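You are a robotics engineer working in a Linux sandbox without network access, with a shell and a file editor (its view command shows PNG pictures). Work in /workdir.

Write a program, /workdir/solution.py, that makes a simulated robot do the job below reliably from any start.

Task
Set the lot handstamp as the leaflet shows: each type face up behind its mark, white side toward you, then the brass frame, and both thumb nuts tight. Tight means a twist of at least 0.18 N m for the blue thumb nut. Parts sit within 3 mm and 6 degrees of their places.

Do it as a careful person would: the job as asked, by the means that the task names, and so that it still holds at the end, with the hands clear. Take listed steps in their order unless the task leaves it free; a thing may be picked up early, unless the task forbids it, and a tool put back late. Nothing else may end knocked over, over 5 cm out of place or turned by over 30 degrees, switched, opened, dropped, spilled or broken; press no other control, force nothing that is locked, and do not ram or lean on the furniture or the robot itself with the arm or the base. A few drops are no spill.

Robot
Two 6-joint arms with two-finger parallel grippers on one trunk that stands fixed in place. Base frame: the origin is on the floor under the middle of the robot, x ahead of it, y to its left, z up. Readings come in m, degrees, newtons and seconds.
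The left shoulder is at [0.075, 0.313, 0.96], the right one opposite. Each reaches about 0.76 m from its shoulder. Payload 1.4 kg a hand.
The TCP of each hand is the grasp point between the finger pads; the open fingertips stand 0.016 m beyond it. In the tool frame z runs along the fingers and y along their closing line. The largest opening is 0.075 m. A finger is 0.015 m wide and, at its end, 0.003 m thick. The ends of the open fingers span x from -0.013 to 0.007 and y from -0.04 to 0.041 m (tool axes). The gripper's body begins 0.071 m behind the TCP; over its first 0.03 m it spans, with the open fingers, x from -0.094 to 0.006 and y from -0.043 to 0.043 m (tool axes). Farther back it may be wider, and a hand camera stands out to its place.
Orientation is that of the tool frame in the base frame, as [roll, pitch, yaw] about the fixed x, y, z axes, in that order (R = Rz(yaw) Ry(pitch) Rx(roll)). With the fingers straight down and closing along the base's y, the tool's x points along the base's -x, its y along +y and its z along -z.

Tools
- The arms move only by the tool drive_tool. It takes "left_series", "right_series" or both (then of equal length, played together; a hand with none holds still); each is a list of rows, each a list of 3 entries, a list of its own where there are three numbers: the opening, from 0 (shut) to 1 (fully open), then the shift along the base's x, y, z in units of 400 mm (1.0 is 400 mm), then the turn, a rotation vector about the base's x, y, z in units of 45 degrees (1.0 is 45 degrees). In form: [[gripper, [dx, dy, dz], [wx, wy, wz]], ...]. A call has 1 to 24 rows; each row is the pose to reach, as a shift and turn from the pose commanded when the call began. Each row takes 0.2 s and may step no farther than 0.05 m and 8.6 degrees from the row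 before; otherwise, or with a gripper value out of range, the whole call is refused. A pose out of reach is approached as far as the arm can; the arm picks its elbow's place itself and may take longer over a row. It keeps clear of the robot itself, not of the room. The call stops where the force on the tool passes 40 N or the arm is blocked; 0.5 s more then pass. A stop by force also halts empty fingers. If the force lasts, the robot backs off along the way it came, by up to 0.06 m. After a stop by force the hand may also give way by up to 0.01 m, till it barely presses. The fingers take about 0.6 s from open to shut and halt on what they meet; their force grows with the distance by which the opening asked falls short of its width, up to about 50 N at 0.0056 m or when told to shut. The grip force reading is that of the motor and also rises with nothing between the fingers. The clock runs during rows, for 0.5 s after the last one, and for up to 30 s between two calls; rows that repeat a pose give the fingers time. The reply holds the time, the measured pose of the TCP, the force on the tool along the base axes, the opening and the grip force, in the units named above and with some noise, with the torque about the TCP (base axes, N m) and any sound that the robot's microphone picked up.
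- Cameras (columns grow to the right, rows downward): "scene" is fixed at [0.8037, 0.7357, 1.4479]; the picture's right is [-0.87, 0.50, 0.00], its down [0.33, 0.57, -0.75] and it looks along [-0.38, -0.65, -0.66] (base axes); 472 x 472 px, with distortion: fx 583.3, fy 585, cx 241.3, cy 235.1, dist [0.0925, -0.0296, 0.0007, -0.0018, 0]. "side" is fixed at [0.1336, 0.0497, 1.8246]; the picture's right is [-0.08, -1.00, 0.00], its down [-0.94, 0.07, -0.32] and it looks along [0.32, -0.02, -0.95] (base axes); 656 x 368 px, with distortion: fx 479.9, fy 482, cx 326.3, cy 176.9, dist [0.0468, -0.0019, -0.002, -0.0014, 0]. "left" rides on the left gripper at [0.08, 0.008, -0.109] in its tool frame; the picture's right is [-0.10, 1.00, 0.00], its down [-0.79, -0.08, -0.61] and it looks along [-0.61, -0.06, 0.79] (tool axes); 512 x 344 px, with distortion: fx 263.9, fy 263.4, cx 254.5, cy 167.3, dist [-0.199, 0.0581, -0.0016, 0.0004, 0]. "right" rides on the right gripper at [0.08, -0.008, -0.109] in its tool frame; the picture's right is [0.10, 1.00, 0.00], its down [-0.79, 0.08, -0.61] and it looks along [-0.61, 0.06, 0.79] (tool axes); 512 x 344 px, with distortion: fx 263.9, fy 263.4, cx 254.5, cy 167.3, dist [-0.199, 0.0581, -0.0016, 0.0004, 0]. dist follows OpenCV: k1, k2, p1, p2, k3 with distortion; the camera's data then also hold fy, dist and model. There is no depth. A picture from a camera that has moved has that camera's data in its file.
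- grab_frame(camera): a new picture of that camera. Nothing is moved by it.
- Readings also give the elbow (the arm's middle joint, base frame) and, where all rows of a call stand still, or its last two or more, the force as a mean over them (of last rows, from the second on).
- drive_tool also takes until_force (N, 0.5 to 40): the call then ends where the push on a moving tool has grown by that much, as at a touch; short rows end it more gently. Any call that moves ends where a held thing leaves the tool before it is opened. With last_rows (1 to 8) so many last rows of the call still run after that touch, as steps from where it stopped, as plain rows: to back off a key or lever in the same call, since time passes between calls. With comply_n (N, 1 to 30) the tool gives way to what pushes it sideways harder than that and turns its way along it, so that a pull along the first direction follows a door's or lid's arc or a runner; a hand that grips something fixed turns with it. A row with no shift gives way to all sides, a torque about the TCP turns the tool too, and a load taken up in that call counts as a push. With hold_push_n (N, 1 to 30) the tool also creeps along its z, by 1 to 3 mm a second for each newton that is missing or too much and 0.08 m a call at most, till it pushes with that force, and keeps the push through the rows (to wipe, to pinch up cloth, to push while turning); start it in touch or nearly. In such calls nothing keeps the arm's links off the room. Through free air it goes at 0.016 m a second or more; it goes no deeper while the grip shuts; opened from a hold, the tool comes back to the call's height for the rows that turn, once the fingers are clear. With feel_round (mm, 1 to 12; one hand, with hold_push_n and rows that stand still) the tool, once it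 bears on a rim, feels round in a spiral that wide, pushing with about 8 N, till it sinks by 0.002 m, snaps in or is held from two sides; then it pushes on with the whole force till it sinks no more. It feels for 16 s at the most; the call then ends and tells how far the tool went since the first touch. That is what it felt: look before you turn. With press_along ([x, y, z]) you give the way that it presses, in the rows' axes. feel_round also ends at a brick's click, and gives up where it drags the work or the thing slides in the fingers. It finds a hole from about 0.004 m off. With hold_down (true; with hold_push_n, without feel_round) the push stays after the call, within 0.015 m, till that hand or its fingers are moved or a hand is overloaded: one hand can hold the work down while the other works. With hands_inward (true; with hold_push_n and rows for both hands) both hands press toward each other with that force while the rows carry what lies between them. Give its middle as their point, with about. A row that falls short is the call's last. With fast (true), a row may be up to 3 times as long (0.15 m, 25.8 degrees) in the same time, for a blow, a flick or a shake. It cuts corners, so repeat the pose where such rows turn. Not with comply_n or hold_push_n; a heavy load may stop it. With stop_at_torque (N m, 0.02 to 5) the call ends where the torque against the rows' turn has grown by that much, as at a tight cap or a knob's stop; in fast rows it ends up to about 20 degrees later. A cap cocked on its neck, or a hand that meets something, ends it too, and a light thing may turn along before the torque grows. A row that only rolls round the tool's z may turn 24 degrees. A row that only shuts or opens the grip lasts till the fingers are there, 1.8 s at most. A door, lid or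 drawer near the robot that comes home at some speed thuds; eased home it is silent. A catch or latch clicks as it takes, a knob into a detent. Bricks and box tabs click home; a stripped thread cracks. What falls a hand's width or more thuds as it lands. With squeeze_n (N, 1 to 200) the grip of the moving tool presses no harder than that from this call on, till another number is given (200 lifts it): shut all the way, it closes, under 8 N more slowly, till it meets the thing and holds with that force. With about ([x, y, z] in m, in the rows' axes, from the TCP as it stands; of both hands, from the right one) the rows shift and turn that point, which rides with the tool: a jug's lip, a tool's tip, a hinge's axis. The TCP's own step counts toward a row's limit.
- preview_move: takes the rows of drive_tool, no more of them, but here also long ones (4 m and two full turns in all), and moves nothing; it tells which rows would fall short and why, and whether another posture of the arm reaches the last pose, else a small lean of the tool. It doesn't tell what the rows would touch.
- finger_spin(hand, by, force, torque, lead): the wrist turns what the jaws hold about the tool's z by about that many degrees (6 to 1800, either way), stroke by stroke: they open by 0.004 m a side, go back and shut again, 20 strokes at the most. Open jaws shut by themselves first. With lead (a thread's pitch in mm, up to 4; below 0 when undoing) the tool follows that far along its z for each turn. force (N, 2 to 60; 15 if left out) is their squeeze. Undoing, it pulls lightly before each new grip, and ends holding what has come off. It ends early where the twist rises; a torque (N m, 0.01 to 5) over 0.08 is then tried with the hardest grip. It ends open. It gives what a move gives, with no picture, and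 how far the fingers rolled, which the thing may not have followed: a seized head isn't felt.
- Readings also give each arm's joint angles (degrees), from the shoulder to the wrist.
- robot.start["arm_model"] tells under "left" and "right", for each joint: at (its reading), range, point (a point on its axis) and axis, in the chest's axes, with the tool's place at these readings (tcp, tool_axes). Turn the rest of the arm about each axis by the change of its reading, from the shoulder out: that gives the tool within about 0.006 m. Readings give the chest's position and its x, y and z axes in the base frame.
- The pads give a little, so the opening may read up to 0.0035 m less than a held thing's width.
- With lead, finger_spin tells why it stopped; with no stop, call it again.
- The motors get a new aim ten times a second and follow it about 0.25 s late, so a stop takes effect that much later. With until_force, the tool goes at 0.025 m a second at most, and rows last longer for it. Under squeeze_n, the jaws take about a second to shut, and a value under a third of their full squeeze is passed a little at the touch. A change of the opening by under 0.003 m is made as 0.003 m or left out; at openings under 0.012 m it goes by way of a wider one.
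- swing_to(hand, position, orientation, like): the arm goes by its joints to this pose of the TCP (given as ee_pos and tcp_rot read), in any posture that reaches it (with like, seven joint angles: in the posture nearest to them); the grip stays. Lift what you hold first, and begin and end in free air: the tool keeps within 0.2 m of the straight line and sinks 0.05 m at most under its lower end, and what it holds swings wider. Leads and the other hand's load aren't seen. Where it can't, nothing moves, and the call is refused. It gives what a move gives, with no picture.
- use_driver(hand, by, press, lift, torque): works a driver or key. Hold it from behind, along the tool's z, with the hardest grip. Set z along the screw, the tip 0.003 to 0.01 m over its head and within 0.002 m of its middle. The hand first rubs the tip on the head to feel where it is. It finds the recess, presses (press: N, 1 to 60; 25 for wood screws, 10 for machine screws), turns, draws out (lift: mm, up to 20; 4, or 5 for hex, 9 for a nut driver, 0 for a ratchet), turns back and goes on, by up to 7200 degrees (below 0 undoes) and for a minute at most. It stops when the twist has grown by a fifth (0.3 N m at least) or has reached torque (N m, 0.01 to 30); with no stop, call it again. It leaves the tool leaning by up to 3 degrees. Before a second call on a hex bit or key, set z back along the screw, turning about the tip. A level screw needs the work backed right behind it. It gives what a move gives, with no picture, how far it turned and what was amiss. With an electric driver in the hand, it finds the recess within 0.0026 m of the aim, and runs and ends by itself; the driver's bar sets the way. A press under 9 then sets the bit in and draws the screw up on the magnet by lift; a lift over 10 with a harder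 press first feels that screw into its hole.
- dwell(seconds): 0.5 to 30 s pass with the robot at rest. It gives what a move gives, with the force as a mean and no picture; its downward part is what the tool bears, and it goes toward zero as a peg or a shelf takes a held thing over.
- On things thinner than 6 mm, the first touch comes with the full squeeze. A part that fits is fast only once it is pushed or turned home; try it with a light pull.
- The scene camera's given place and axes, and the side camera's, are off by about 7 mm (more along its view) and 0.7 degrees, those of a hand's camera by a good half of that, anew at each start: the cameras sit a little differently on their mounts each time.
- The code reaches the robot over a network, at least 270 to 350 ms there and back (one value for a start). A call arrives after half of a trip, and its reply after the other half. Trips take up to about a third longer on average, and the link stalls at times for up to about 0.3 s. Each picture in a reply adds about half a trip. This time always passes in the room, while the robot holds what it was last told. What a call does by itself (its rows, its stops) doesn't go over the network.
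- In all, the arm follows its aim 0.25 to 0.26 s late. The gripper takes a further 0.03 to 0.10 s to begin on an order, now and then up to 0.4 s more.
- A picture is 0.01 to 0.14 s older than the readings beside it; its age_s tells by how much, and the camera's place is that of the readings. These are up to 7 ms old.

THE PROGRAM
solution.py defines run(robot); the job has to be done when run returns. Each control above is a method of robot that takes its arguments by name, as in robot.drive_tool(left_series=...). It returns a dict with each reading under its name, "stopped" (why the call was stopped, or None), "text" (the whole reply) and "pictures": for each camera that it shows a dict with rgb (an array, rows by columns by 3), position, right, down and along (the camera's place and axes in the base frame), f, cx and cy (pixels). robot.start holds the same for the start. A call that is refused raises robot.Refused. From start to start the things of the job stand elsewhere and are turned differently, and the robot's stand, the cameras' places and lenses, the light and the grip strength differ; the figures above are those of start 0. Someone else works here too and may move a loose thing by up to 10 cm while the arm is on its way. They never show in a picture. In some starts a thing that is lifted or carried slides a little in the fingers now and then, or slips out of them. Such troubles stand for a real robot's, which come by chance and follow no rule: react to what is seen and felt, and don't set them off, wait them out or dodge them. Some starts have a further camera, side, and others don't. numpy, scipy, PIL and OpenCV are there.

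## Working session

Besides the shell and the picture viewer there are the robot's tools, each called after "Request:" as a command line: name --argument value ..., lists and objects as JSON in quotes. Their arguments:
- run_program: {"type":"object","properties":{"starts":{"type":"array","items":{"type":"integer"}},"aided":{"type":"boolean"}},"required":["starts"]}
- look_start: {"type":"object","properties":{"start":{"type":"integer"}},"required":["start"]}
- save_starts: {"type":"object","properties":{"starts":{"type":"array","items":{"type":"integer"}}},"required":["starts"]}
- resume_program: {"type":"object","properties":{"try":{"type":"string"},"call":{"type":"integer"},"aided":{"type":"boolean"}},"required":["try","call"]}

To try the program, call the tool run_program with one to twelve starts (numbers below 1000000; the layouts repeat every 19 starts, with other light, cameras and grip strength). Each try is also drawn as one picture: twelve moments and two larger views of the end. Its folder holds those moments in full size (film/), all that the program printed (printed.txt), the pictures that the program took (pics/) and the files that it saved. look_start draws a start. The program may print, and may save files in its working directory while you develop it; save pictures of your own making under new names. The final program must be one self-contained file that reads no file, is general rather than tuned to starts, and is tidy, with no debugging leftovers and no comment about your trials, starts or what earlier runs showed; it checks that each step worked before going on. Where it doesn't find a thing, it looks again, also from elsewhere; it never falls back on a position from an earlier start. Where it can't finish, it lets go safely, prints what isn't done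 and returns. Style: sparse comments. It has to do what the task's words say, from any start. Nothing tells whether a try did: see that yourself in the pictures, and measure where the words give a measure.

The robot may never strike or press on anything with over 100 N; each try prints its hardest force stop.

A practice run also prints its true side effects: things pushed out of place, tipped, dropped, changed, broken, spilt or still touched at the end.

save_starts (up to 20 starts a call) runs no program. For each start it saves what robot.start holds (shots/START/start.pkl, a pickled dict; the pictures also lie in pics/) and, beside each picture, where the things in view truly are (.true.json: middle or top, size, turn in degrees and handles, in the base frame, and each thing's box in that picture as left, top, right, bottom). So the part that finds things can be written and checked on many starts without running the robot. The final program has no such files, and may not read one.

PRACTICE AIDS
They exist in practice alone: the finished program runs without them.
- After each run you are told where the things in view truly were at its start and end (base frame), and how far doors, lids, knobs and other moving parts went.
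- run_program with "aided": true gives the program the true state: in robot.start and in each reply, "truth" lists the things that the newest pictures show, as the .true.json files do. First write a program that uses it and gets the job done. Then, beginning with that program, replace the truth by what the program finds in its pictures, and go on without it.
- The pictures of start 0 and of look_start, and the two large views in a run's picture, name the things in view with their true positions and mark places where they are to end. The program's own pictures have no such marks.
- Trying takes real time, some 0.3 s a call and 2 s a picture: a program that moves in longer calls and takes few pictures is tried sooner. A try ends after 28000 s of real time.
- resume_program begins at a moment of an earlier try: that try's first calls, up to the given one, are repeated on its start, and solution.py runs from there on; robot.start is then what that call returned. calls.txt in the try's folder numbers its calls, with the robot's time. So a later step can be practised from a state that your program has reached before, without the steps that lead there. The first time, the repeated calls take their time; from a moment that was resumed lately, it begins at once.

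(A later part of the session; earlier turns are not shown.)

```bash
cd /workdir; ls; wc -l src/*.py; cat mk.sh; cat runs/061_start270/trace.txt | head -120
```

```text
__pycache__
core.py
geo.py
kin.py
lib0.py
mk.sh
model0.py
pics
runs
shots
solution.py
src
start0
tmp
trk.py
    88 src/a_geom.py
   285 src/b_model.py
   287 src/c_vision.py
   194 src/c_vision2.py
   306 src/d_arm.py
   138 src/dev.py
   113 src/e_plan.py
   468 src/f_bench.py
   647 src/g_job.py
    23 src/x1.py
    24 src/x10.py
     6 src/x11.py
    13 src/x12.py
    14 src/x13.py
    57 src/x14.py
    15 src/x15.py
    19 src/x16.py
    30 src/x17.py
    20 src/x2.py
    14 src/x3.py
    23 src/x4.py
    26 src/x5.py
    21 src/x6.py
    16 src/x7.py
     5 src/x8.py
    13 src/x9.py
  2865 total
#!/bin/bash
cd /workdir; cat src/[a-h]_*.py > core.py; cat core.py src/dev.py "$@" > solution.py; python -m py_compile solution.py
checkpoint c0 call 0
  view_from [-14.  209.   34.7] 150 (left)
    k001 l t9 0.81 [3.8 -4.0 -7.9 | -0.6 -1.5 -0.3] block:89/282  
  view_from [-14.  239.   34.7] 70 (left)
    k002 l t13 0.82 [1.2 0.4 0.5 | 0.0 0.1 0.1] block:91/211  
    k003 l t13 0.80 [-0.1 0.1 -0.1 | 0.0 0.1 0.0] block:89/211  
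   stock +type E[-45.0 261.2 0.0 | -0.0 0.0 -0.5]! +type 9[-45.1 305.5 -0.0 | 0.0 -0.0 0.3]! +type 2[-45.1 217.0 -0.0 | -0.0 0.0 -1.0]! +type 5[17.1 305.5 -0.0 | -0.0 -0.0 1.1]! +type 3[17.3 261.2 0.0 | -0.0 0.0 0.6]! +type L[-45.1 173.0 -0.0 | 0.0 -0.0 -0.7]! +type 4[23.1 152.9 -0.0 | -0.0 0.0 96.3]! +type 7[17.1 217.0 -0.0 | -0.0 0.0 -1.5]!
  view_from [ -45.  -209.    34.7] 150 (right)
    k004 r t26 0.84 [5.7 -1.7 -8.0 | 2.3 -0.5 -0.3] block:85/274  
  view_from [ -45.  -239.    34.7] 70 (right)
    k005 r t29 0.82 [0.5 1.6 0.1 | 0.3 -0.0 0.3] block:91/272  
    k006 r t29 0.86 [-0.1 -0.1 -0.0 | -0.0 0.0 -0.0] block:88/272  
   stock +type O[-44.8 -305.5 -0.0 | 0.0 -0.0 -0.6]! +type F[-45.0 -173.1 -0.0 | -0.1 -0.0 0.3]! +type 1[-45.0 -217.2 -0.0 | -0.1 -0.0 0.4]! +type T[-44.8 -261.3 0.0 | -0.0 0.0 -0.0]! +nut[24.7 -195.4 -0.0 | -0.0 -0.0 75.5]! +nut[43.9 -267.2 -0.0 | 0.0 -0.0 48.6]! +frame[114.8 -213.2 12.0 | 0.0 -0.0 0.1]!
  view_from [ 0.  0. 25.] 60
    k007 r t35 0.90 [4.2 -5.0 -2.8 | -0.9 0.1 -0.3] block:91/493  
    k008 r t35 0.92 [-0.0 0.1 -0.0 | -0.0 -0.0 0.0] block:91/493  
done survey clock 35 cpu 6
checkpoint c23 call 23
  pick right nut[24.9 -194.7 -0.0 | 0.0 -0.1 -106.8] y90 t0 c0.0
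    k009 r t44 0.87 [1.7 2.3 0.9 | 0.0 -0.1 0.1] block:86/195 nut:92/60  
    k010 r t46 0.87 [-0.3 -0.4 0.5 | 0.1 0.1 -0.1] block:80/131 F:85/70 1:91/66 nut:89/64 nut:100/42  
     settle 1.2 [-2.8 -0.3 -0.7 | -0.0 0.3 -0.0] F[-0.9, -0.4, 1.2] M[0.01, -0.01, 0.0] o39.8 f0
     send 2 [26.2 -194.1 19.6 | -0.1 -0.9 -18.9] F[0.9, -0.7, -1.3] M[0.03, 0.01, 0.01] o24.4 f21
    k011 r t53 0.89 [-0.0 -0.6 -0.6 | 0.2 0.1 0.1] block:90/97 F:88/35 1:80/95 nut:86/38 nut:89/55  
    k012 r t55 0.89 [0.2 0.4 -0.7 | -0.0 0.0 -0.0] block:96/135 nut:92/37 held [25.1 -194.4 43.2 | 0.1 -0.2 -108.7]  TRUE[-0.   0.4  0.3] y-69 t0/0
done take clock 55 cpu 2
     send 2 [-63.8 -2.7 69.8 | -1.3 -2.0 -43.6] F[0.6, 1.3, -0.2] M[0.0, 0.02, 0.01] o50.4 f0
   DROP nut [-64.3 -2.3 50.7 | 0.4 -2.7 -133.5]
dropped
checkpoint c38 call 38
  clear_hand
     send 3 [-63.6 -3.1 69.5 | -1.3 -2.0 -43.7] F[0.8, 0.9, -0.7] M[-0.03, -0.04, 0.03] o0.0 f20
     send 4 [-63.6 -3.0 109.9 | -1.3 -2.0 -43.6] F[0.4, 1.0, -0.1] M[-0.02, 0.0, -0.01] o12.0 f0
done clear_hand clock 70 cpu 0
  view_from [-64.3  -2.6   0. ] 130
    k013 r t73 0.83 [0.9 -0.5 -0.6 | -0.3 -0.1 -0.2] block:83/406  
checkpoint c44 call 44
  view_from [-64.3  -2.6  15. ] 90
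    k014 r t76 0.84 [-0.6 0.7 0.6 | -0.1 -0.2 0.3] block:81/425  
    k015 r t76 0.85 [-0.1 -0.1 -0.1 | -0.0 -0.0 -0.0] block:83/426  
   stock +nut[-55.5 -4.3 -0.0 | -0.0 -0.0 84.0]!
  pick right nut[-55.5 -4.3 -0.0 | 0.0 -0.0 -96.0] y90 t0 c0.0
    k016 r t80 0.85 [-0.0 0.2 -0.1 | 0.0 -0.0 0.1] block:78/262 nut:88/62  
    k017 r t83 0.86 [0.1 -0.2 0.1 | 0.0 -0.0 0.1] block:80/250 nut:92/64  
     send 2 [-56.9 -2.1 19.3 | 0.1 -0.5 -8.0] F[-0.2, 0.2, 0.0] M[0.04, -0.01, 0.01] o25.2 f21
    k018 r t91 0.82 [1.0 -1.7 -0.6 | -0.1 0.1 -0.3] block:93/225 nut:70/40  
    k019 r t93 0.83 [-0.4 0.8 -0.3 | 0.1 0.0 0.1] block:86/261 nut:96/39 held [-54.9 -4.6 43.4 | 0.8 -0.9 -98.2]  TRUE[-0.  -0.4  0.1] y75 t0/1
done take clock 93 cpu 3
     send 2 [11.2 -28.4 83.5 | -6.3 -30.7 -22.1] F[-1.8, -1.8, 0.0] M[0.03, -0.01, -0.03] o51.2 f0
   DROP nut [21.4 -32.7 68.5 | 20.6 -31.1 -109.4]
dropped
checkpoint c61 call 61
  clear_hand
     send 3 [10.7 -29.0 83.3 | -6.4 -30.6 -22.2] F[-0.4, -0.7, -0.4] M[-0.04, 0.03, 0.01] o0.0 f6
     send 4 [11.4 -30.5 122.2 | -6.7 -30.3 -22.2] F[1.3, 0.7, -1.5] M[0.02, -0.02, 0.03] o12.0 f0
done clear_hand clock 107 cpu 0
  view_from [ 17.9 -32.2   0. ] 130
    k020 r t109 0.82 [-0.3 1.1 0.7 | 0.0 -0.1 0.1] block:83/486  
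checkpoint c67 call 67
  view_from [ 17.9 -32.2  15. ] 90
    k021 r t111 0.84 [-0.0 0.2 0.6 | 0.1 -0.1 0.0] block:84/554  
   spot nut 1.66 nut mid[ 51.2 -66.1   6.5] t180 TRUE nut[ 51. -66.   6.] y21 t180 nut[  44. -267.    6.] y213 t0
   stock +nut[51.2 -66.1 13.0 | 164.4 -73.3 -0.0]
  view_from [ 51.2 -66.1   7. ] 55 None 41.9 0
    k022 r t117 0.81 [-1.4 -0.3 -0.0 | -0.1 0.0 -0.0] block:78/665 nut:93/44  
  pick right nut[51.1 -66.0 13.0 | 165.0 -71.8 -0.0] y120 t150 c26.0
    k023 r t121 0.92 [0.6 -1.8 0.6 | 0.1 -0.0 -0.2] block:88/505 nut:100/45  
    k024 r t123 0.90 [0.3 -0.7 -0.1 | -0.0 -0.1 -0.1] block:96/575 nut:88/29  
   stock -nut[50.8 -65.9 13.0 | 163.6 -75.0 -0.0]
>> Trouble: the nut is not where it was
  clear_hand
     send 4 [40.9 -70.1 77.1 | 2.8 -29.6 11.3] F[-0.3, 0.7, -0.7] M[0.04, -0.05, 0.01] o39.5 f0
  view_from [ 50.9 -65.9  15. ] 90
    k025 r t129 0.86 [0.3 -0.3 -0.2 | 0.0 0.1 0.0] block:89/531  
   spot nut 1.62 nut mid[ 51.  -65.9   6.5] t180 TRUE nut[ 51. -66.   6.] y21 t180 nut[  44. -267.    6.] y213 t0
   stock +nut[51.0 -65.9 13.0 | -118.8 -135.2 -0.0]
  view_from [ 50.9 -65.9   7. ] 55 None 187.4 0
    k026 r t134 0.88 [-0.9 1.4 0.3 | -0.0 -0.1 0.2] block:93/564 nut:93/42  
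  pick right nut[50.9 -65.9 13.0 | -117.9 -136.0 -0.0] y-90 t150 c26.0
    k027 r t137 0.93 [-0.5 0.7 -0.0 | -0.0 -0.0 0.1] block:91/498 nut:86/47  
    k028 r t139 0.93 [0.5 -0.9 -0.1 | -0.0 0.0 -0.1] block:94/560 nut:93/31  
   stock -nut[50.7 -66.0 13.0 | -118.0 -135.9 -0.0]
>> Trouble: the nut is not where it was
  clear_hand
     send 4 [39.8 -68.8 78.0 | 1.9 -29.4 8.0] F[-0.6, -0.5, -1.4] M[0.01, -0.03, -0.02] o38.5 f0
  view_from [ 50.7 -65.9  15. ] 90
    k029 r t145 0.81 [-1.4 0.1 -0.4 | 0.0 0.4 0.2] block:81/568  
   spot nut 1.58 nut mid[ 51.  -66.1   6.5] t180 TRUE nut[ 51. -66.   6.] y21 t180 nut[  44. -267.    6.] y213 t0
   stock +nut[51.0 -66.1 13.0 | -36.8 -176.2 0.0]
  view_from [ 51.  -66.1   7. ] 55 None 246.4 0
    k030 r t150 0.86 [0.9 0.3 0.8 | -0.0 -0.3 -0.1] block:88/631 nut:100/53  
  pick right nut[51.1 -66.1 13.0 | 37.8 176.0 -0.1] y-30 t150 c26.0
    k031 r t156 0.93 [-0.3 1.0 -0.1 | -0.0 -0.1 0.2] block:92/512 nut:93/45  
    k032 r t158 0.94 [0.4 -0.2 0.1 | 0.0 -0.0 -0.0] block:94/537 nut:96/29  
   stock -nut[50.8 -66.0 13.0 | -39.0 -175.7 0.0]
>> Trouble: the nut is not where it was
  clear_hand
     send 4 [41.4 -68.4 77.7 | 1.1 -29.4 5.0] F[-0.1, -0.5, -1.4] M[0.03, -0.04, -0.04] o38.0 f0
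  view_from [ 50.8 -66.1  15. ] 90
    k033 r t164 0.82 [0.1 -0.1 -0.0 | -0.1 0.0 -0.1] block:81/572  
   spot nut 1.59 nut mid[ 51.1 -66.1   6.5] t180 TRUE nut[ 51. -66.   6.] y21 t180 nut[  44. -267.    6.] y213 t0
   stock +nut[51.1 -66.1 13.0 | 102.5 -148.0 0.0]
  view_from [ 51.1 -66.1   7. ] 55 None -20.6 0
    k034 r t168 0.90 [0.6 -1.7 -0.3 | 0.0 -0.0 -0.2] block:95/557 nut:81/51  
  pick right nut[50.9 -65.9 13.0 | 101.3 -148.8 0.0] y60 t150 c26.0
    k035 r t172 0.93 [-0.5 1.1 0.1 | -0.0 -0.1 0.2] block:90/510 nut:100/41  
    k036 r t176 0.94 [0.0 0.2 -0.4 | 0.0 0.1 0.1] block:94/568 nut:100/27  
   stock -nut[50.9 -66.1 13.0 | 100.8 -149.1 0.0]
>> Trouble: the nut is not where it was
  clear_hand
     send 4 [39.9 -67.0 75.8 | 2.0 -29.3 8.2] F[-0.9, -0.5, -0.6] M[0.02, -0.02, 0.02] o39.5 f0
  view_from [ 51.  -66.1  15. ] 90
    k037 r t182 0.90 [0.8 0.5 0.2 | 0.1 0.1 -0.3] block:95/252  
   spot nut 1.57 nut mid[ 51.1 -65.6   6.5] t180 TRUE nut[ 51. -66.   6.] y21 t180 nut[  44. -267.    6.] y213 t0
   stock +nut[51.1 -65.6 13.0 | 31.3 177.2 0.0]
  view_from [ 51.1 -65.6   7. ] 55 None 250.0 0
    k038 r t190 0.86 [-0.4 -0.3 -0.0 | -0.1 -0.2 0.2] block:88/624 nut:92/54  
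  pick right nut[51.1 -66.0 13.0 | 27.7 177.8 0.0] y0 t150 c26.0
    k039 r t195 0.95 [0.3 -0.9 0.6 | 0.1 0.1 0.1] block:96/259 nut:88/48  
    k040 r t200 0.84 [-0.5 0.8 -0.9 | -0.0 0.0 0.1] block:85/437 nut:96/35  
```

```bash
cd /workdir; cat src/f_bench.py
```

```text
# ------------------------------------------------------------------- bench

class Bench:
    """The arms and all that is known of the things before them."""

    def __init__(self, robot):
        self.robot = robot
        self.rng = np.random.default_rng(0)
        self.arms = [Arm(robot, side) for side in ('left', 'right')]
        self.board, self.block, self.leaflet = self.bodies = [make_board(), make_block(), make_leaflet()]
        self.active = self.view = None
        self.found, self.last_seen, self.homes, self.sights = {}, {}, {}, []
        self.whim, self.grudges = 0, collections.Counter()

    def loose(self):
        return [b for b in self.bodies if b.kind != 'fixed' and b.holder is None and not b.seated]

    def place_of(self, body):
        return body.T

    def obstacles(self, *without):
        return Boxes([b for body in self.bodies if body.holder is None and body not in without
                      for b in body.solid.placed(self.place_of(body))])

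    def stamp(self):
        return Boxes([b for body in self.bodies if body.seated or body is self.block for b in body.solid.placed(body.T)])

    def whims(self, count, size=0):
        """Random costs, so that what has failed is next tried in another way."""
        return (size + self.whim) * self.rng.random(count)

    def forget(self, body):
        self.bodies.remove(body)
        self.last_seen[body.name] = body.middle

    # Moving

    def travel(self, arm, goal, opening=None):
        """Goes to a tool pose by a low and short way that keeps clear of everything."""
        obstacles, ends = self.obstacles(), np.array([arm.tool, goal])
        load = carried(arm.grip, arm.held.outline) if arm.held else None
        at_ends = clearance(arm, obstacles, ends, opening or arm.opening, load)
        if arm.joints_for(goal)[1] < 2 or at_ends[1] < 0:
            raise Trouble('a pose is out of the %s hand\'s reach' % arm.side)

        def tried(vias):
            q, room = arm.joints_for(np.array([*vias, goal]))
            path = arm.paced(np.vstack([arm.joints, q[:-1][room[:-1] > 3], q[-1]]))
            tools = arm.tools_at(path)
            needed = (at_ends - 1.5 + 0.2 * norm(tools[:, None, :3, 3] - ends[:, :3, 3], axis=-1)).min(1).clip(max=14)
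            return (clearance(arm, obstacles, tools, opening or arm.opening, load) - needed).min(), path, vias

        def ways():
            for level, front in itertools.product((0, 92, 120, 150), (np.inf, 5, -35, -80, -130)):
                rises = np.maximum(level - ends[:, 2, 3], 0)
                # Beside the leaflet the way bends outward.
                outer = [shifted(T, (-0.25 * rise, -15 * (T[0, 3] > 60 > front), rise)) for T, rise in zip(ends, rises)]
                inner = [shifted(T, X * min(front - T[0, 3], 0)) for T in outer]
                yield outer[0], *inner, outer[1]
            for _ in range(80):
                yield [shifted(T, self.rng.normal(0, 18, 3)) for T in best[2]]

        best = -np.inf,
        for vias in ways():
            best = max(best, tried(vias), key=by_first)
            if best[0] >= 0:
                break
        if best[0] < -6:
            raise Trouble('no free way for the %s hand' % arm.side)
        arm.follow(best[1], opening)

    def park(self, arm):
        goal = arm.base @ pose((230, 480 * arm.mirror, 950), DOWN)
        if norm(gap(goal, arm.tool)[:3]) > 40:
            self.travel(arm, goal)

    def use(self, arm):
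        if self.active is not arm:
            self.park(self.arms[1 - self.arms.index(arm)])
            # A stop of the other arm also changes what this one is commanded.
            arm.aim_anew()
            self.active = arm

    def view_from(self, target, distance, arms=None, facing=None, whim=0, spare=15, opening=FULL_OPENING):
        """Brings a hand to where a point lies some way beyond its fingertips, in its camera's sight."""
        ways = np.array(list(itertools.product(range(-120, 121, 20), range(-20, 41 if facing is None else 26, 15), (1, 1.35))))
        tools = np.array([grip_pose(target, yaw, tilt) @ pose(-Z * distance * far) for yaw, tilt, far in ways])
        yaws, tilts, fars = ways.T
        taste = (yaws / 60) ** 2 if facing is None else 12 * np.sin((yaws - facing) * DEG) ** 2
        taste = taste + ((tilts - 12) / 20) ** 2 + 6 * (fars - 1) + self.whims(len(ways), whim)
        arms, obstacles = arms or self.arms, self.obstacles()
        eyes = np.array([(tools @ arm.mount)[:, :3, 3] for arm in arms])
        costs = np.array([reach_costs(arm, tools) + taste + 1.5 * (arm is not self.active) for arm in arms])
        if target[2] < BLOCK_TOP:
            costs += [10 * np.isfinite(self.stamp().cast(target, unit(places - target))[0]) for places in eyes]
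        for k, i in zip(*np.unravel_index(np.argsort(costs, None)[:np.isfinite(costs).sum()], costs.shape)):
            eye = eyes[k, i]
            if (clearance(arms[k], obstacles, tools[i:i + 1], opening)[0] > spare
                    and obstacles.cast(eye, unit(target - eye)[None])[0][0] > norm(target - eye) - 45):
                self.use(arms[k])
                self.travel(arms[k], tools[i], opening)
                return arms[k]
        raise Trouble('no place to look from')

    # Seeing

    def place_camera(self, view, doubt):
        """Moves a view's camera to where the things at rest fit best; gives the share of edges that do."""
        expected = view.T
        edges = Edges(view, self.bodies, 5, [body for body in self.bodies if body.holder is None])
        if len(edges) < 30:
            return 0

        def tried(start, reaches=(8, 5, 3, 2)):
            view.T = start
            return align(view, edges, expected, doubt, reaches), view.T

        best = tried(expected)
        if best[0] < 0.7 or np.trace(doubt[:3, :3]) > 200:
            faces = np.array([carried(b.T, FACE * Z[None])[0] for b in self.bodies if b.kind == 'type'])
            view.T = expected
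            best = max([best] + [tried(T) for T in camera_guesses(view, 2 * doubt, faces.reshape(-1, 3))], key=by_first)
        for k in range(60):
            if best[0] > 0.7 - 0.004 * k:
                break
            centre, size = (best[1], 0.1) if k % 2 else (expected, 1 + k / 10)
            start = nudged(centre, self.rng.multivariate_normal(np.zeros(6), size * doubt))
            best = max(best, tried(start, (12, 8, 5, 3, 2)), key=by_first)
        view.T = best[1]
        return best[0]

    def look(self, arm):
        """Takes a picture and updates the arm's calibration and the things in view."""
        view = self.view = arm.picture()
        expected, self.found = view.T, {}
        for _ in range(2):
            view.T, doubt = expected, arm.camera_doubt()
            self.share = self.place_camera(view, doubt)
            if self.share > 0.4:
                break
            arm.distrust()
        else:
            raise Unseen('the %s camera does not make out the board' % arm.side)
        if arm.held:
            self.follow_held(arm)
        self.edges = Edges(view, self.bodies)
        camera_doubt, found = adjust(view, self.edges, expected, doubt, (5, 4, 3, 3, 2, 2))
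        arm.learn(view.T, camera_doubt)
        for body, (T, body_doubt, count, share) in found.items():
            self.found[body] = count, share
            if count < 12 or share < 0.45 or body is self.board:
                continue
            if body.holder:
                arm.grip = arm.mount @ inv(view.T) @ T
            else:
                body.T, body.doubt = T, (body_doubt + body.doubt) / 2
                body.sure |= body.kind != 'type' and count > 25 and share > 0.6
        arm.carry()

    def fit_alone(self, body):
        return fit_body([self.view], self.bodies, body)

    def follow_held(self, arm):
        """Expects the held thing where it was, unless the last picture shows that it has slid or swung."""
        body, tool = arm.held, self.view.T @ inv(arm.mount)
        pads, before, down = tool @ pose(10 * Z), tool @ arm.anchor, tool[:3, 1] * tool[2, 1] - Z
        across = unit(np.cross(tool[:3, 1], pads[:3, 3] - self.view.place))
        A = lever(before[:3, 3] - pads[:3, 3]) @ np.kron(np.eye(2), pads[:3, :3])
        body.doubt = A @ spread((1.2, 0.3, 0.6), (0.5, 1.5, 0.5)) @ A.T
        paint = paints(self.view, arm.tint)
        self.view.hide_behind(self.stamp())

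        def moved(T, since):
            shift, swing = np.split(gap(T @ inv(since) @ pads, pads), 2)
            return shift @ across, norm(swing) / DEG

        def hue(T):
            support, covered = likeness(self.view, paint, body, T[None])
            return support[0] / (covered[0] + 30)

        def fitted(start):
            body.T = start
            share, T = self.fit_alone(body)
            share -= 1.5 * max(hue(before) - hue(T), 0)
            mm, degrees = np.abs(moved(T, before))
            slide = down * moved(T, start)[0] * (down @ across) / max((down @ across) ** 2, 0.1)
            return (share - 0.03 * min(mm, 3) - 0.012 * mm - 0.015 * degrees,
                    shifted(start, slide) if mm > 1.5 or degrees > 5 else before)

        merit, T = 0, before
        if Boxes(self.board.solid.placed(pose()) + self.block.solid.placed(self.block.T)).distance(
                carried(before, body.outline)).min() > 4:
            slides = (0, 2.5) if body.kind == 'frame' else (0, 2.5, 5, 7.5, 10, -3)
            merit, T = max(map(fitted, [before] + [shifted(tool @ arm.taken, down * mm) for mm in slides]), key=by_first)
            if merit < 0.4:
                swung = [pads @ pose(axes=turn(Y * a * DEG)) @ inv(pads) @ before for a in (-16, -8, 8, 16)]
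                merit, T = max(map(fitted, swung + [shifted(T, 3 * down) for T in swung]), key=by_first)
                merit -= 0.1
        body.T = T if merit > 0.45 else before
        arm.anchor = arm.grip = inv(tool) @ body.T

    def in_sight(self, points, body=None, farthest=330):
        """The share of some points that the last picture shows."""
        sight = points - self.view.place
        reach = self.obstacles(body).cast(self.view.place, unit(sight))[0]
        return np.mean(self.view.shows(points) & (norm(sight, axis=1) < np.minimum(reach + 4, farthest)))

    def is_borne(self, points):
        """Whether a thing with this outline would rest on the board or beside it, and not behind the leaflet."""
        frames = [b for b in self.bodies if b.seated and b.kind == 'frame']
        ground = Boxes([b for body in [self.board, self.block] + frames for b in body.solid.placed(body.T)])
        middle = points.mean(0)
        tops = ground.tops(points - 5 * unit((points - middle) * (1, 1, 0)))
        if abs(tops.max() - points[:, 2].min()) > 3 or middle[0] > 250 or middle[0] > 66 and middle[1] > -80:
            return False
        borne = points[tops > tops.max() - 1, :2] - middle[:2]
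        return borne.min(0).max() < 3 and borne.max(0).min() > -3

    def covered_by(self, bodies, boxes=()):
        """The pixels of the last picture that the hand, some bodies and some further boxes cover."""
        mask = self.view.hidden.copy()
        for points in [carried(b.T, b.outline) for b in bodies] + [carried(T, half * CORNERS) for T, half, _ in boxes]:
            if self.view.shows(points, 0).any():
                cv2.fillConvexPoly(mask, cv2.convexHull(np.round(self.view.project(points)).astype(np.int32)), 1)
        return cv2.dilate(mask, np.ones((7, 7), np.uint8)) > 0

    def take_stock(self, arm, missed=None):
        """Looks, forgets the parts that have left their places and adds those that are new."""
        self.look(arm)
        paint, before = paints(self.view, arm.tint), list(self.bodies)
        for body in self.loose():
            if body.standing_type:
                continue
            support, covered = likeness(self.view, paint, body, np.array([body.T, body.T @ TURNED_OVER]))
            count, share = self.found.get(body, (0, 1))
            discoloured = support[0] < 0.1 * covered[0] and (count < 40 or share < 0.55)
            misfit = count > 25 and share < 0.2 or count > 20 and share < 0.4 and not body.sure
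            turned_over = body.kind == 'nut' and support[1] > support[0] + 0.1 * covered[0] + 10
            if (discoloured or misfit or turned_over) and self.in_sight(carried(body.T, body.outline), body) > 0.3:
                self.forget(body)
        self.read_types(paint)
        self.spot_parts(paint, BLUE, make_nut)
        self.spot_parts(paint, BRASS, make_frame)
        if any(body not in before for body in self.bodies):
            self.look(arm)
        if missed and not self.at_hand(missed):
            self.spot_fallen(paint, missed.split()[0])

    def read_types(self, paint):
        view, red, top = self.view, paint[RED] > 0.7, CORNERS * (7, 6, 0)

        def legible(place, farthest=320, flattest=0.55):
            sight = view.place - place
            return norm(sight) < farthest and unit(sight)[2] > flattest and view.shows(place + top).all()

        standing = [b for b in self.loose() if b.standing_type]
        missing = [b for b in standing if legible(b.T[:3, 3] + FACE * Z, 300)
                   and self.in_sight(b.T[:3, 3] + FACE * Z + top, b) == 1 and self.found.get(b, (0, 0))[1] < 0.6]
        for pixel in patches(red & ~self.covered_by(b for b in self.bodies if b.seated or b.holder), 10):
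            places = [view.on_level([pixel], level + FACE)[0] for level in LEVELS]
            faces = [Face(view, p) for p in places if legible(p) and self.is_borne(p + top - FACE * Z)]
            face = max(faces, key=lambda f: f.fit - abs(f.T[2, 3]) / 1000, default=None)
            if face is None or face.fit < 0.7:
                continue
            new, close = make_type(face.name[-1], face.T), legible(face.T[:3, 3] + FACE * Z, 260, 0.65)
            body = min(standing, key=lambda b: norm((b.T - face.T)[:2, 3]), default=None)
            if body and norm((body.T - face.T)[:2, 3]) < 11:
                missing = [b for b in missing if b is not body]
                lead = face.lead(body.name, body.T)
                away = (face.best(face.like(body.name, body.T, 9))[2] - body.T)[:3, 3] * (1, 1, 0)
                if norm(away) < 3 and lead > -0.04 * body.sure:
                    body.sure |= close and lead > 0.04
                    if close and self.found.get(body, (0, 0))[1] < 0.45:
                        body.T, self.found[body] = shifted(body.T, away), (0, 0.5)
                    continue
                if body.sure and not close:
                    continue
                standing.remove(body)
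                self.forget(body)
            elif likeness(view, paint, new, new.T[None])[0][0] < 0 and self.fit_alone(new)[0] < 0.6:
                continue
            new.sure = close and face.lead(face.name, face.T) > 0.04
            for twin in self.loose():
                twin.sure &= twin.name != new.name
            self.bodies.append(new)
        for body in missing:
            self.forget(body)
        self.homes = {b.name: b.T for b in self.loose() if b.sure and b.spare and b.standing_type} | self.homes

    def fit_flat(self, sights, sample, pixel, attitudes):
        """Fits of a part that rests on level ground at a pixel of the last picture, the best first."""
        sizes, fits = np.array([3, np.ptp(sample.outline, axis=0).max() / 12, 0, 0, 0, 8 * DEG]), []
        for level, attitude in itertools.product(LEVELS, attitudes):
            outline = carried(attitude, sample.outline)
            place = self.view.on_level([pixel], level + outline[:, 2].mean())[0] - outline[:, 2].mean() * Z
            seeds = [yawed(place, yaw) for yaw in range(0, 360, 15)]
            seeds = [T for T in seeds if self.is_borne(carried(T, outline))]
            if seeds and norm(place - self.view.place) < 380:
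                fits.append(fit_shape(sights, sample, seeds, attitude, sizes, self.rng))
        return sorted(fits, key=by_first, reverse=True)

    def spot_parts(self, paint, material, make):
        """Adds parts that lie the right way up, from patches of their colour that nothing known accounts for."""
        sights, sample = [(self.view, paint)], make(pose())
        mask = (paint[material] > 0.3) & ~self.covered_by(b for b in self.bodies if b.kind == sample.kind)
        for pixel in patches(cv2.erode(mask.astype(np.uint8), np.ones((3, 3))), 60)[:5]:
            fits = self.fit_flat(sights, sample, pixel, [pose()])
            if fits and any(fit[0] > 1.05 * fits[0][0] for fit in self.fit_flat(sights, sample, pixel, sample.attitudes())):
                continue
            best = 0.5, None
            for _, purity, T in fits[:4]:
                points = carried(T, sample.outline)
                if (purity > 0.4 and self.is_borne(points) and self.in_sight(points, farthest=400) > 0.5
                        and self.obstacles(self.board, self.block).distance(points).min() > -3):
                    best = max(best, self.fit_alone(make(T)), key=by_first)
            if best[1] is not None:
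                self.bodies.append(make(best[1]))

    def spot_fallen(self, paint, kind):
        """Seeks a part in any attitude that it can rest in; it is sure once two pictures agree."""
        view, (make, material, least, pivot, sizes, turns) = self.view, FALLEN[kind]
        sample = make(pose())
        formers = [b for b in self.loose() if b.name == sample.name and not b.sure and not b.standing_type]
        others, obstacles = [b for b in self.bodies if b not in formers], self.obstacles(*formers)
        cradle = [b for b in self.board.looks.placed(pose()) if MATERIALS[b[2]] == 'cradle' and kind == 'type']
        alike = self.covered_by([self.leaflet] + [b for b in others if b.kind == kind], cradle)
        known = self.covered_by(b for b in others if b.kind != 'fixed')
        paint = np.where(known, paint.clip(0), paint) * ~alike
        view.hide_behind(self.stamp())
        sights, best = self.sights[-2:] + [(view, paint)], (0.8, None)

        def fitted(seeds, scale=1):
            return fit_shape(sights, sample, seeds, pose(-pivot), sizes * scale, self.rng)

        def hover(T):
            return obstacles.distance(carried(T, sample.outline)).min()

        def near(pixel):
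            x, y, _ = place = view.on_level([pixel], 0)[0]
            return norm(place - view.place) < 400 and x < 240 and abs(y) < 345

        pixels = [*filter(near, patches(cv2.erode(np.uint8((paint[material] > 0.2) & ~known), np.ones((2, 2))), least))][:3]
        fits = [fitted([b.T @ pose(pivot)]) for b in formers]
        for pixel, level, attitudes in itertools.product(pixels, (-3, 9, 25, 45), turns):
            place = view.on_level([pixel], level)[0]
            fits.append(fitted([yawed(place, yaw) @ T for yaw in range(0, 360, 15) for T in attitudes]))
        fits = sorted(fits, key=lambda fit: -fit[0] / (1 + abs(hover(fit[2])) / 40))
        flat_fits = [fit for pixel in pixels for fit in self.fit_flat(sights, sample, pixel, sample.attitudes())]
        flat_fits = [fit for fit in sorted(flat_fits, key=by_first, reverse=True) if abs(hover(fit[2])) < 1.5]

        def starts():
            for _, _, T in flat_fits[:4]:
                yield T, True
            for _, _, T in fits[:8]:
                yield fitted([T @ pose(pivot)], 0.5)[2], False
            for roll in (-20, -10, 10, 20, -6, 6) if best[1] and kind == 'frame' else ():
                yield best[1].T @ pose(FRAME_THICK * Z, turn(Y * roll * DEG)) @ pose(-FRAME_THICK * Z), False

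        for T, flat in starts():
            body = make(T)
            body.doubt = 4 * ON_GROUND if flat else spread(4, 8)
            for reaches in ((8, 6, 5, 4), (5, 4, 3), (3, 2, 2))[kind != 'frame':]:
                share, body.T = fit_body([v for v, _ in sights], others, body, reaches)
            (support,), (covered,) = np.sum([likeness(*sight, body, body.T[None]) for sight in sights], 0)
            free = hover(body.T)
            if support > 0.4 * covered and -9 < free < 16:
                merit = share + 0.6 * support / max(fits[0][0], 1) - min(abs(free), 5) / 40 + 0.1 * flat
                best = max(best, (merit, body, free, flat), key=by_first)
        self.merit = best[0]
        if best[1]:
            merit, body, free, flat = best
            body = make(body.T if flat else shifted(body.T, -free * (free < 3) * Z))
            body.doubt = ON_GROUND if flat else body.doubt
            for former in formers:
                apart = norm(carried(body.T, body.outline)[:, None] - carried(former.T, body.outline), axis=-1)
                body.sure |= apart.min(1).max() < 6 and body.T[:3, 2] @ former.T[:3, 2] > 0.7 and merit > 1.05
                self.forget(former)
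            self.bodies.append(body)
            self.sights = sights

    def at_hand(self, name):
        """The loose parts that are sure to bear a name, or else the fallen types that may."""
        parts = [b for b in self.loose() if b.sure and b.kind == name.split()[0]]
        return [b for b in parts if b.name == name] or [b for b in parts if b.name == UNREAD]

    def find(self, name, near=np.zeros(3)):
        """Looks for a loose part as far as needed, and closely at all that may be it."""
        grid = [*itertools.product((-120, -10), range(-290, 291, 145)), (45, 60), (45, -60), (120, -160), (120, -290)]
        last = self.last_seen.get(name)
        places = sorted(grid, key=lambda p: norm(p - (near if last is None else last)[:2]))
        places = ([] if last is None else [last[:2]]) + places + places
        visited, self.sights = [], []

        def visits(body):
            return sum(norm(body.middle - place) < 15 for place in visited)

        for _ in range(70):
            for body in self.loose():
                body.sure |= body.standing_type and body.name != UNREAD and visits(body) > 1
            if self.at_hand(name):
                return min(self.at_hand(name), key=lambda b: norm(b.middle - near))
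            unsure = [b for b in self.loose() if b.kind == name.split()[0] and not b.sure and visits(b) < 4]
            body = min(unsure, key=lambda b: (b.name != name, norm(b.middle - near)), default=None)
            if not body and not places:
                break
            with contextlib.suppress(Trouble):
                if body:
                    visited.append(body.middle)
                    facing = yaw_of(body.T) + 90 * len(visited) * (not body.standing_type)
                    arm = self.view_from(body.middle, 110 if body.kind == 'frame' else 55, None, facing,
                                         4 * (visits(body) - 1))
                else:
                    arm = self.view_from(np.r_[places.pop(0), 15], 90, whim=4 * (len(places) < len(grid)))
                self.take_stock(arm, None if body and body.standing_type else name)
        raise Trouble('the %s was not found' % name)

    # Getting to know the place

    def find_work(self):
        """Places the work frame roughly, from the red type faces in their racks."""
        pictures = self.robot.start['pictures']
        for attempt in range(4):
            finds = {name: find_board(View(p, camera_pose(p))) for name, p in pictures.items()}
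            good = [T for name, (filled, T) in finds.items()
                    if filled >= 7 and (attempt or name not in ('left', 'right'))]
            if good:
                origin = nudged(good[0], np.mean([gap(T, good[0]) for T in good], 0))
                for arm in self.arms:
                    arm.base = inv(origin)
                return
            for arm in self.arms[:attempt]:
                arm.slide(grip_pose((300, (300 - 40 * attempt) * arm.mirror, 1020), -20 * arm.mirror, 0))
            pictures = {name: self.robot.grab_frame(camera=name)['pictures'][name] for name in pictures}
        raise Trouble('the stamp board was not found')

    def calibrate(self, arm, target):
        """Fits a hand's camera to its fingers, and the arm to the board."""
        mount = arm.mount
        for whim in (0, 3, 6, 9):
            self.view_from(target, 150, [arm], whim=whim, spare=40, opening=30)
            shots = [(arm.picture(), arm.opening)]
            arm.set_opening(FULL_OPENING)
            score, arm.mount = fit_mount(shots + [(arm.picture(), arm.opening)], mount, arm.mirror, self.rng)
            if score > 0.45 - 0.04 * whim:
                with contextlib.suppress(Unseen):
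                    self.look(arm)
                    arm.tint = board_tint(self.view, self.bodies)
                    return
        raise Trouble('the %s camera does not make out the board' % arm.side)

    def survey(self):
        self.find_work()
        self.bodies += [make_type('?', pose((*place, 0))) for place in RACK_PLACES]
        for arm in self.arms:
            rack = np.r_[RACK_PLACES[RACK_PLACES[:, 1] * arm.mirror > 0].mean(0), FACE]
            self.calibrate(arm, rack - 30 * arm.mirror * Y)
            self.take_stock(self.view_from(rack, 70, [arm]))
        self.find(FRAME, np.array([120, -200, 15]))
        for whim in (0, 3, 6):
            arm = self.view_from(BLOCK_TOP * Z, 60, whim=whim)
            self.look(arm)
            self.look(arm)
            if self.found.get(self.block, (0, 0))[1] > 0.7:
                self.block.print_edges = learn_marks(self.view, self.block)
                return
        raise Trouble('the block was not made out')
```

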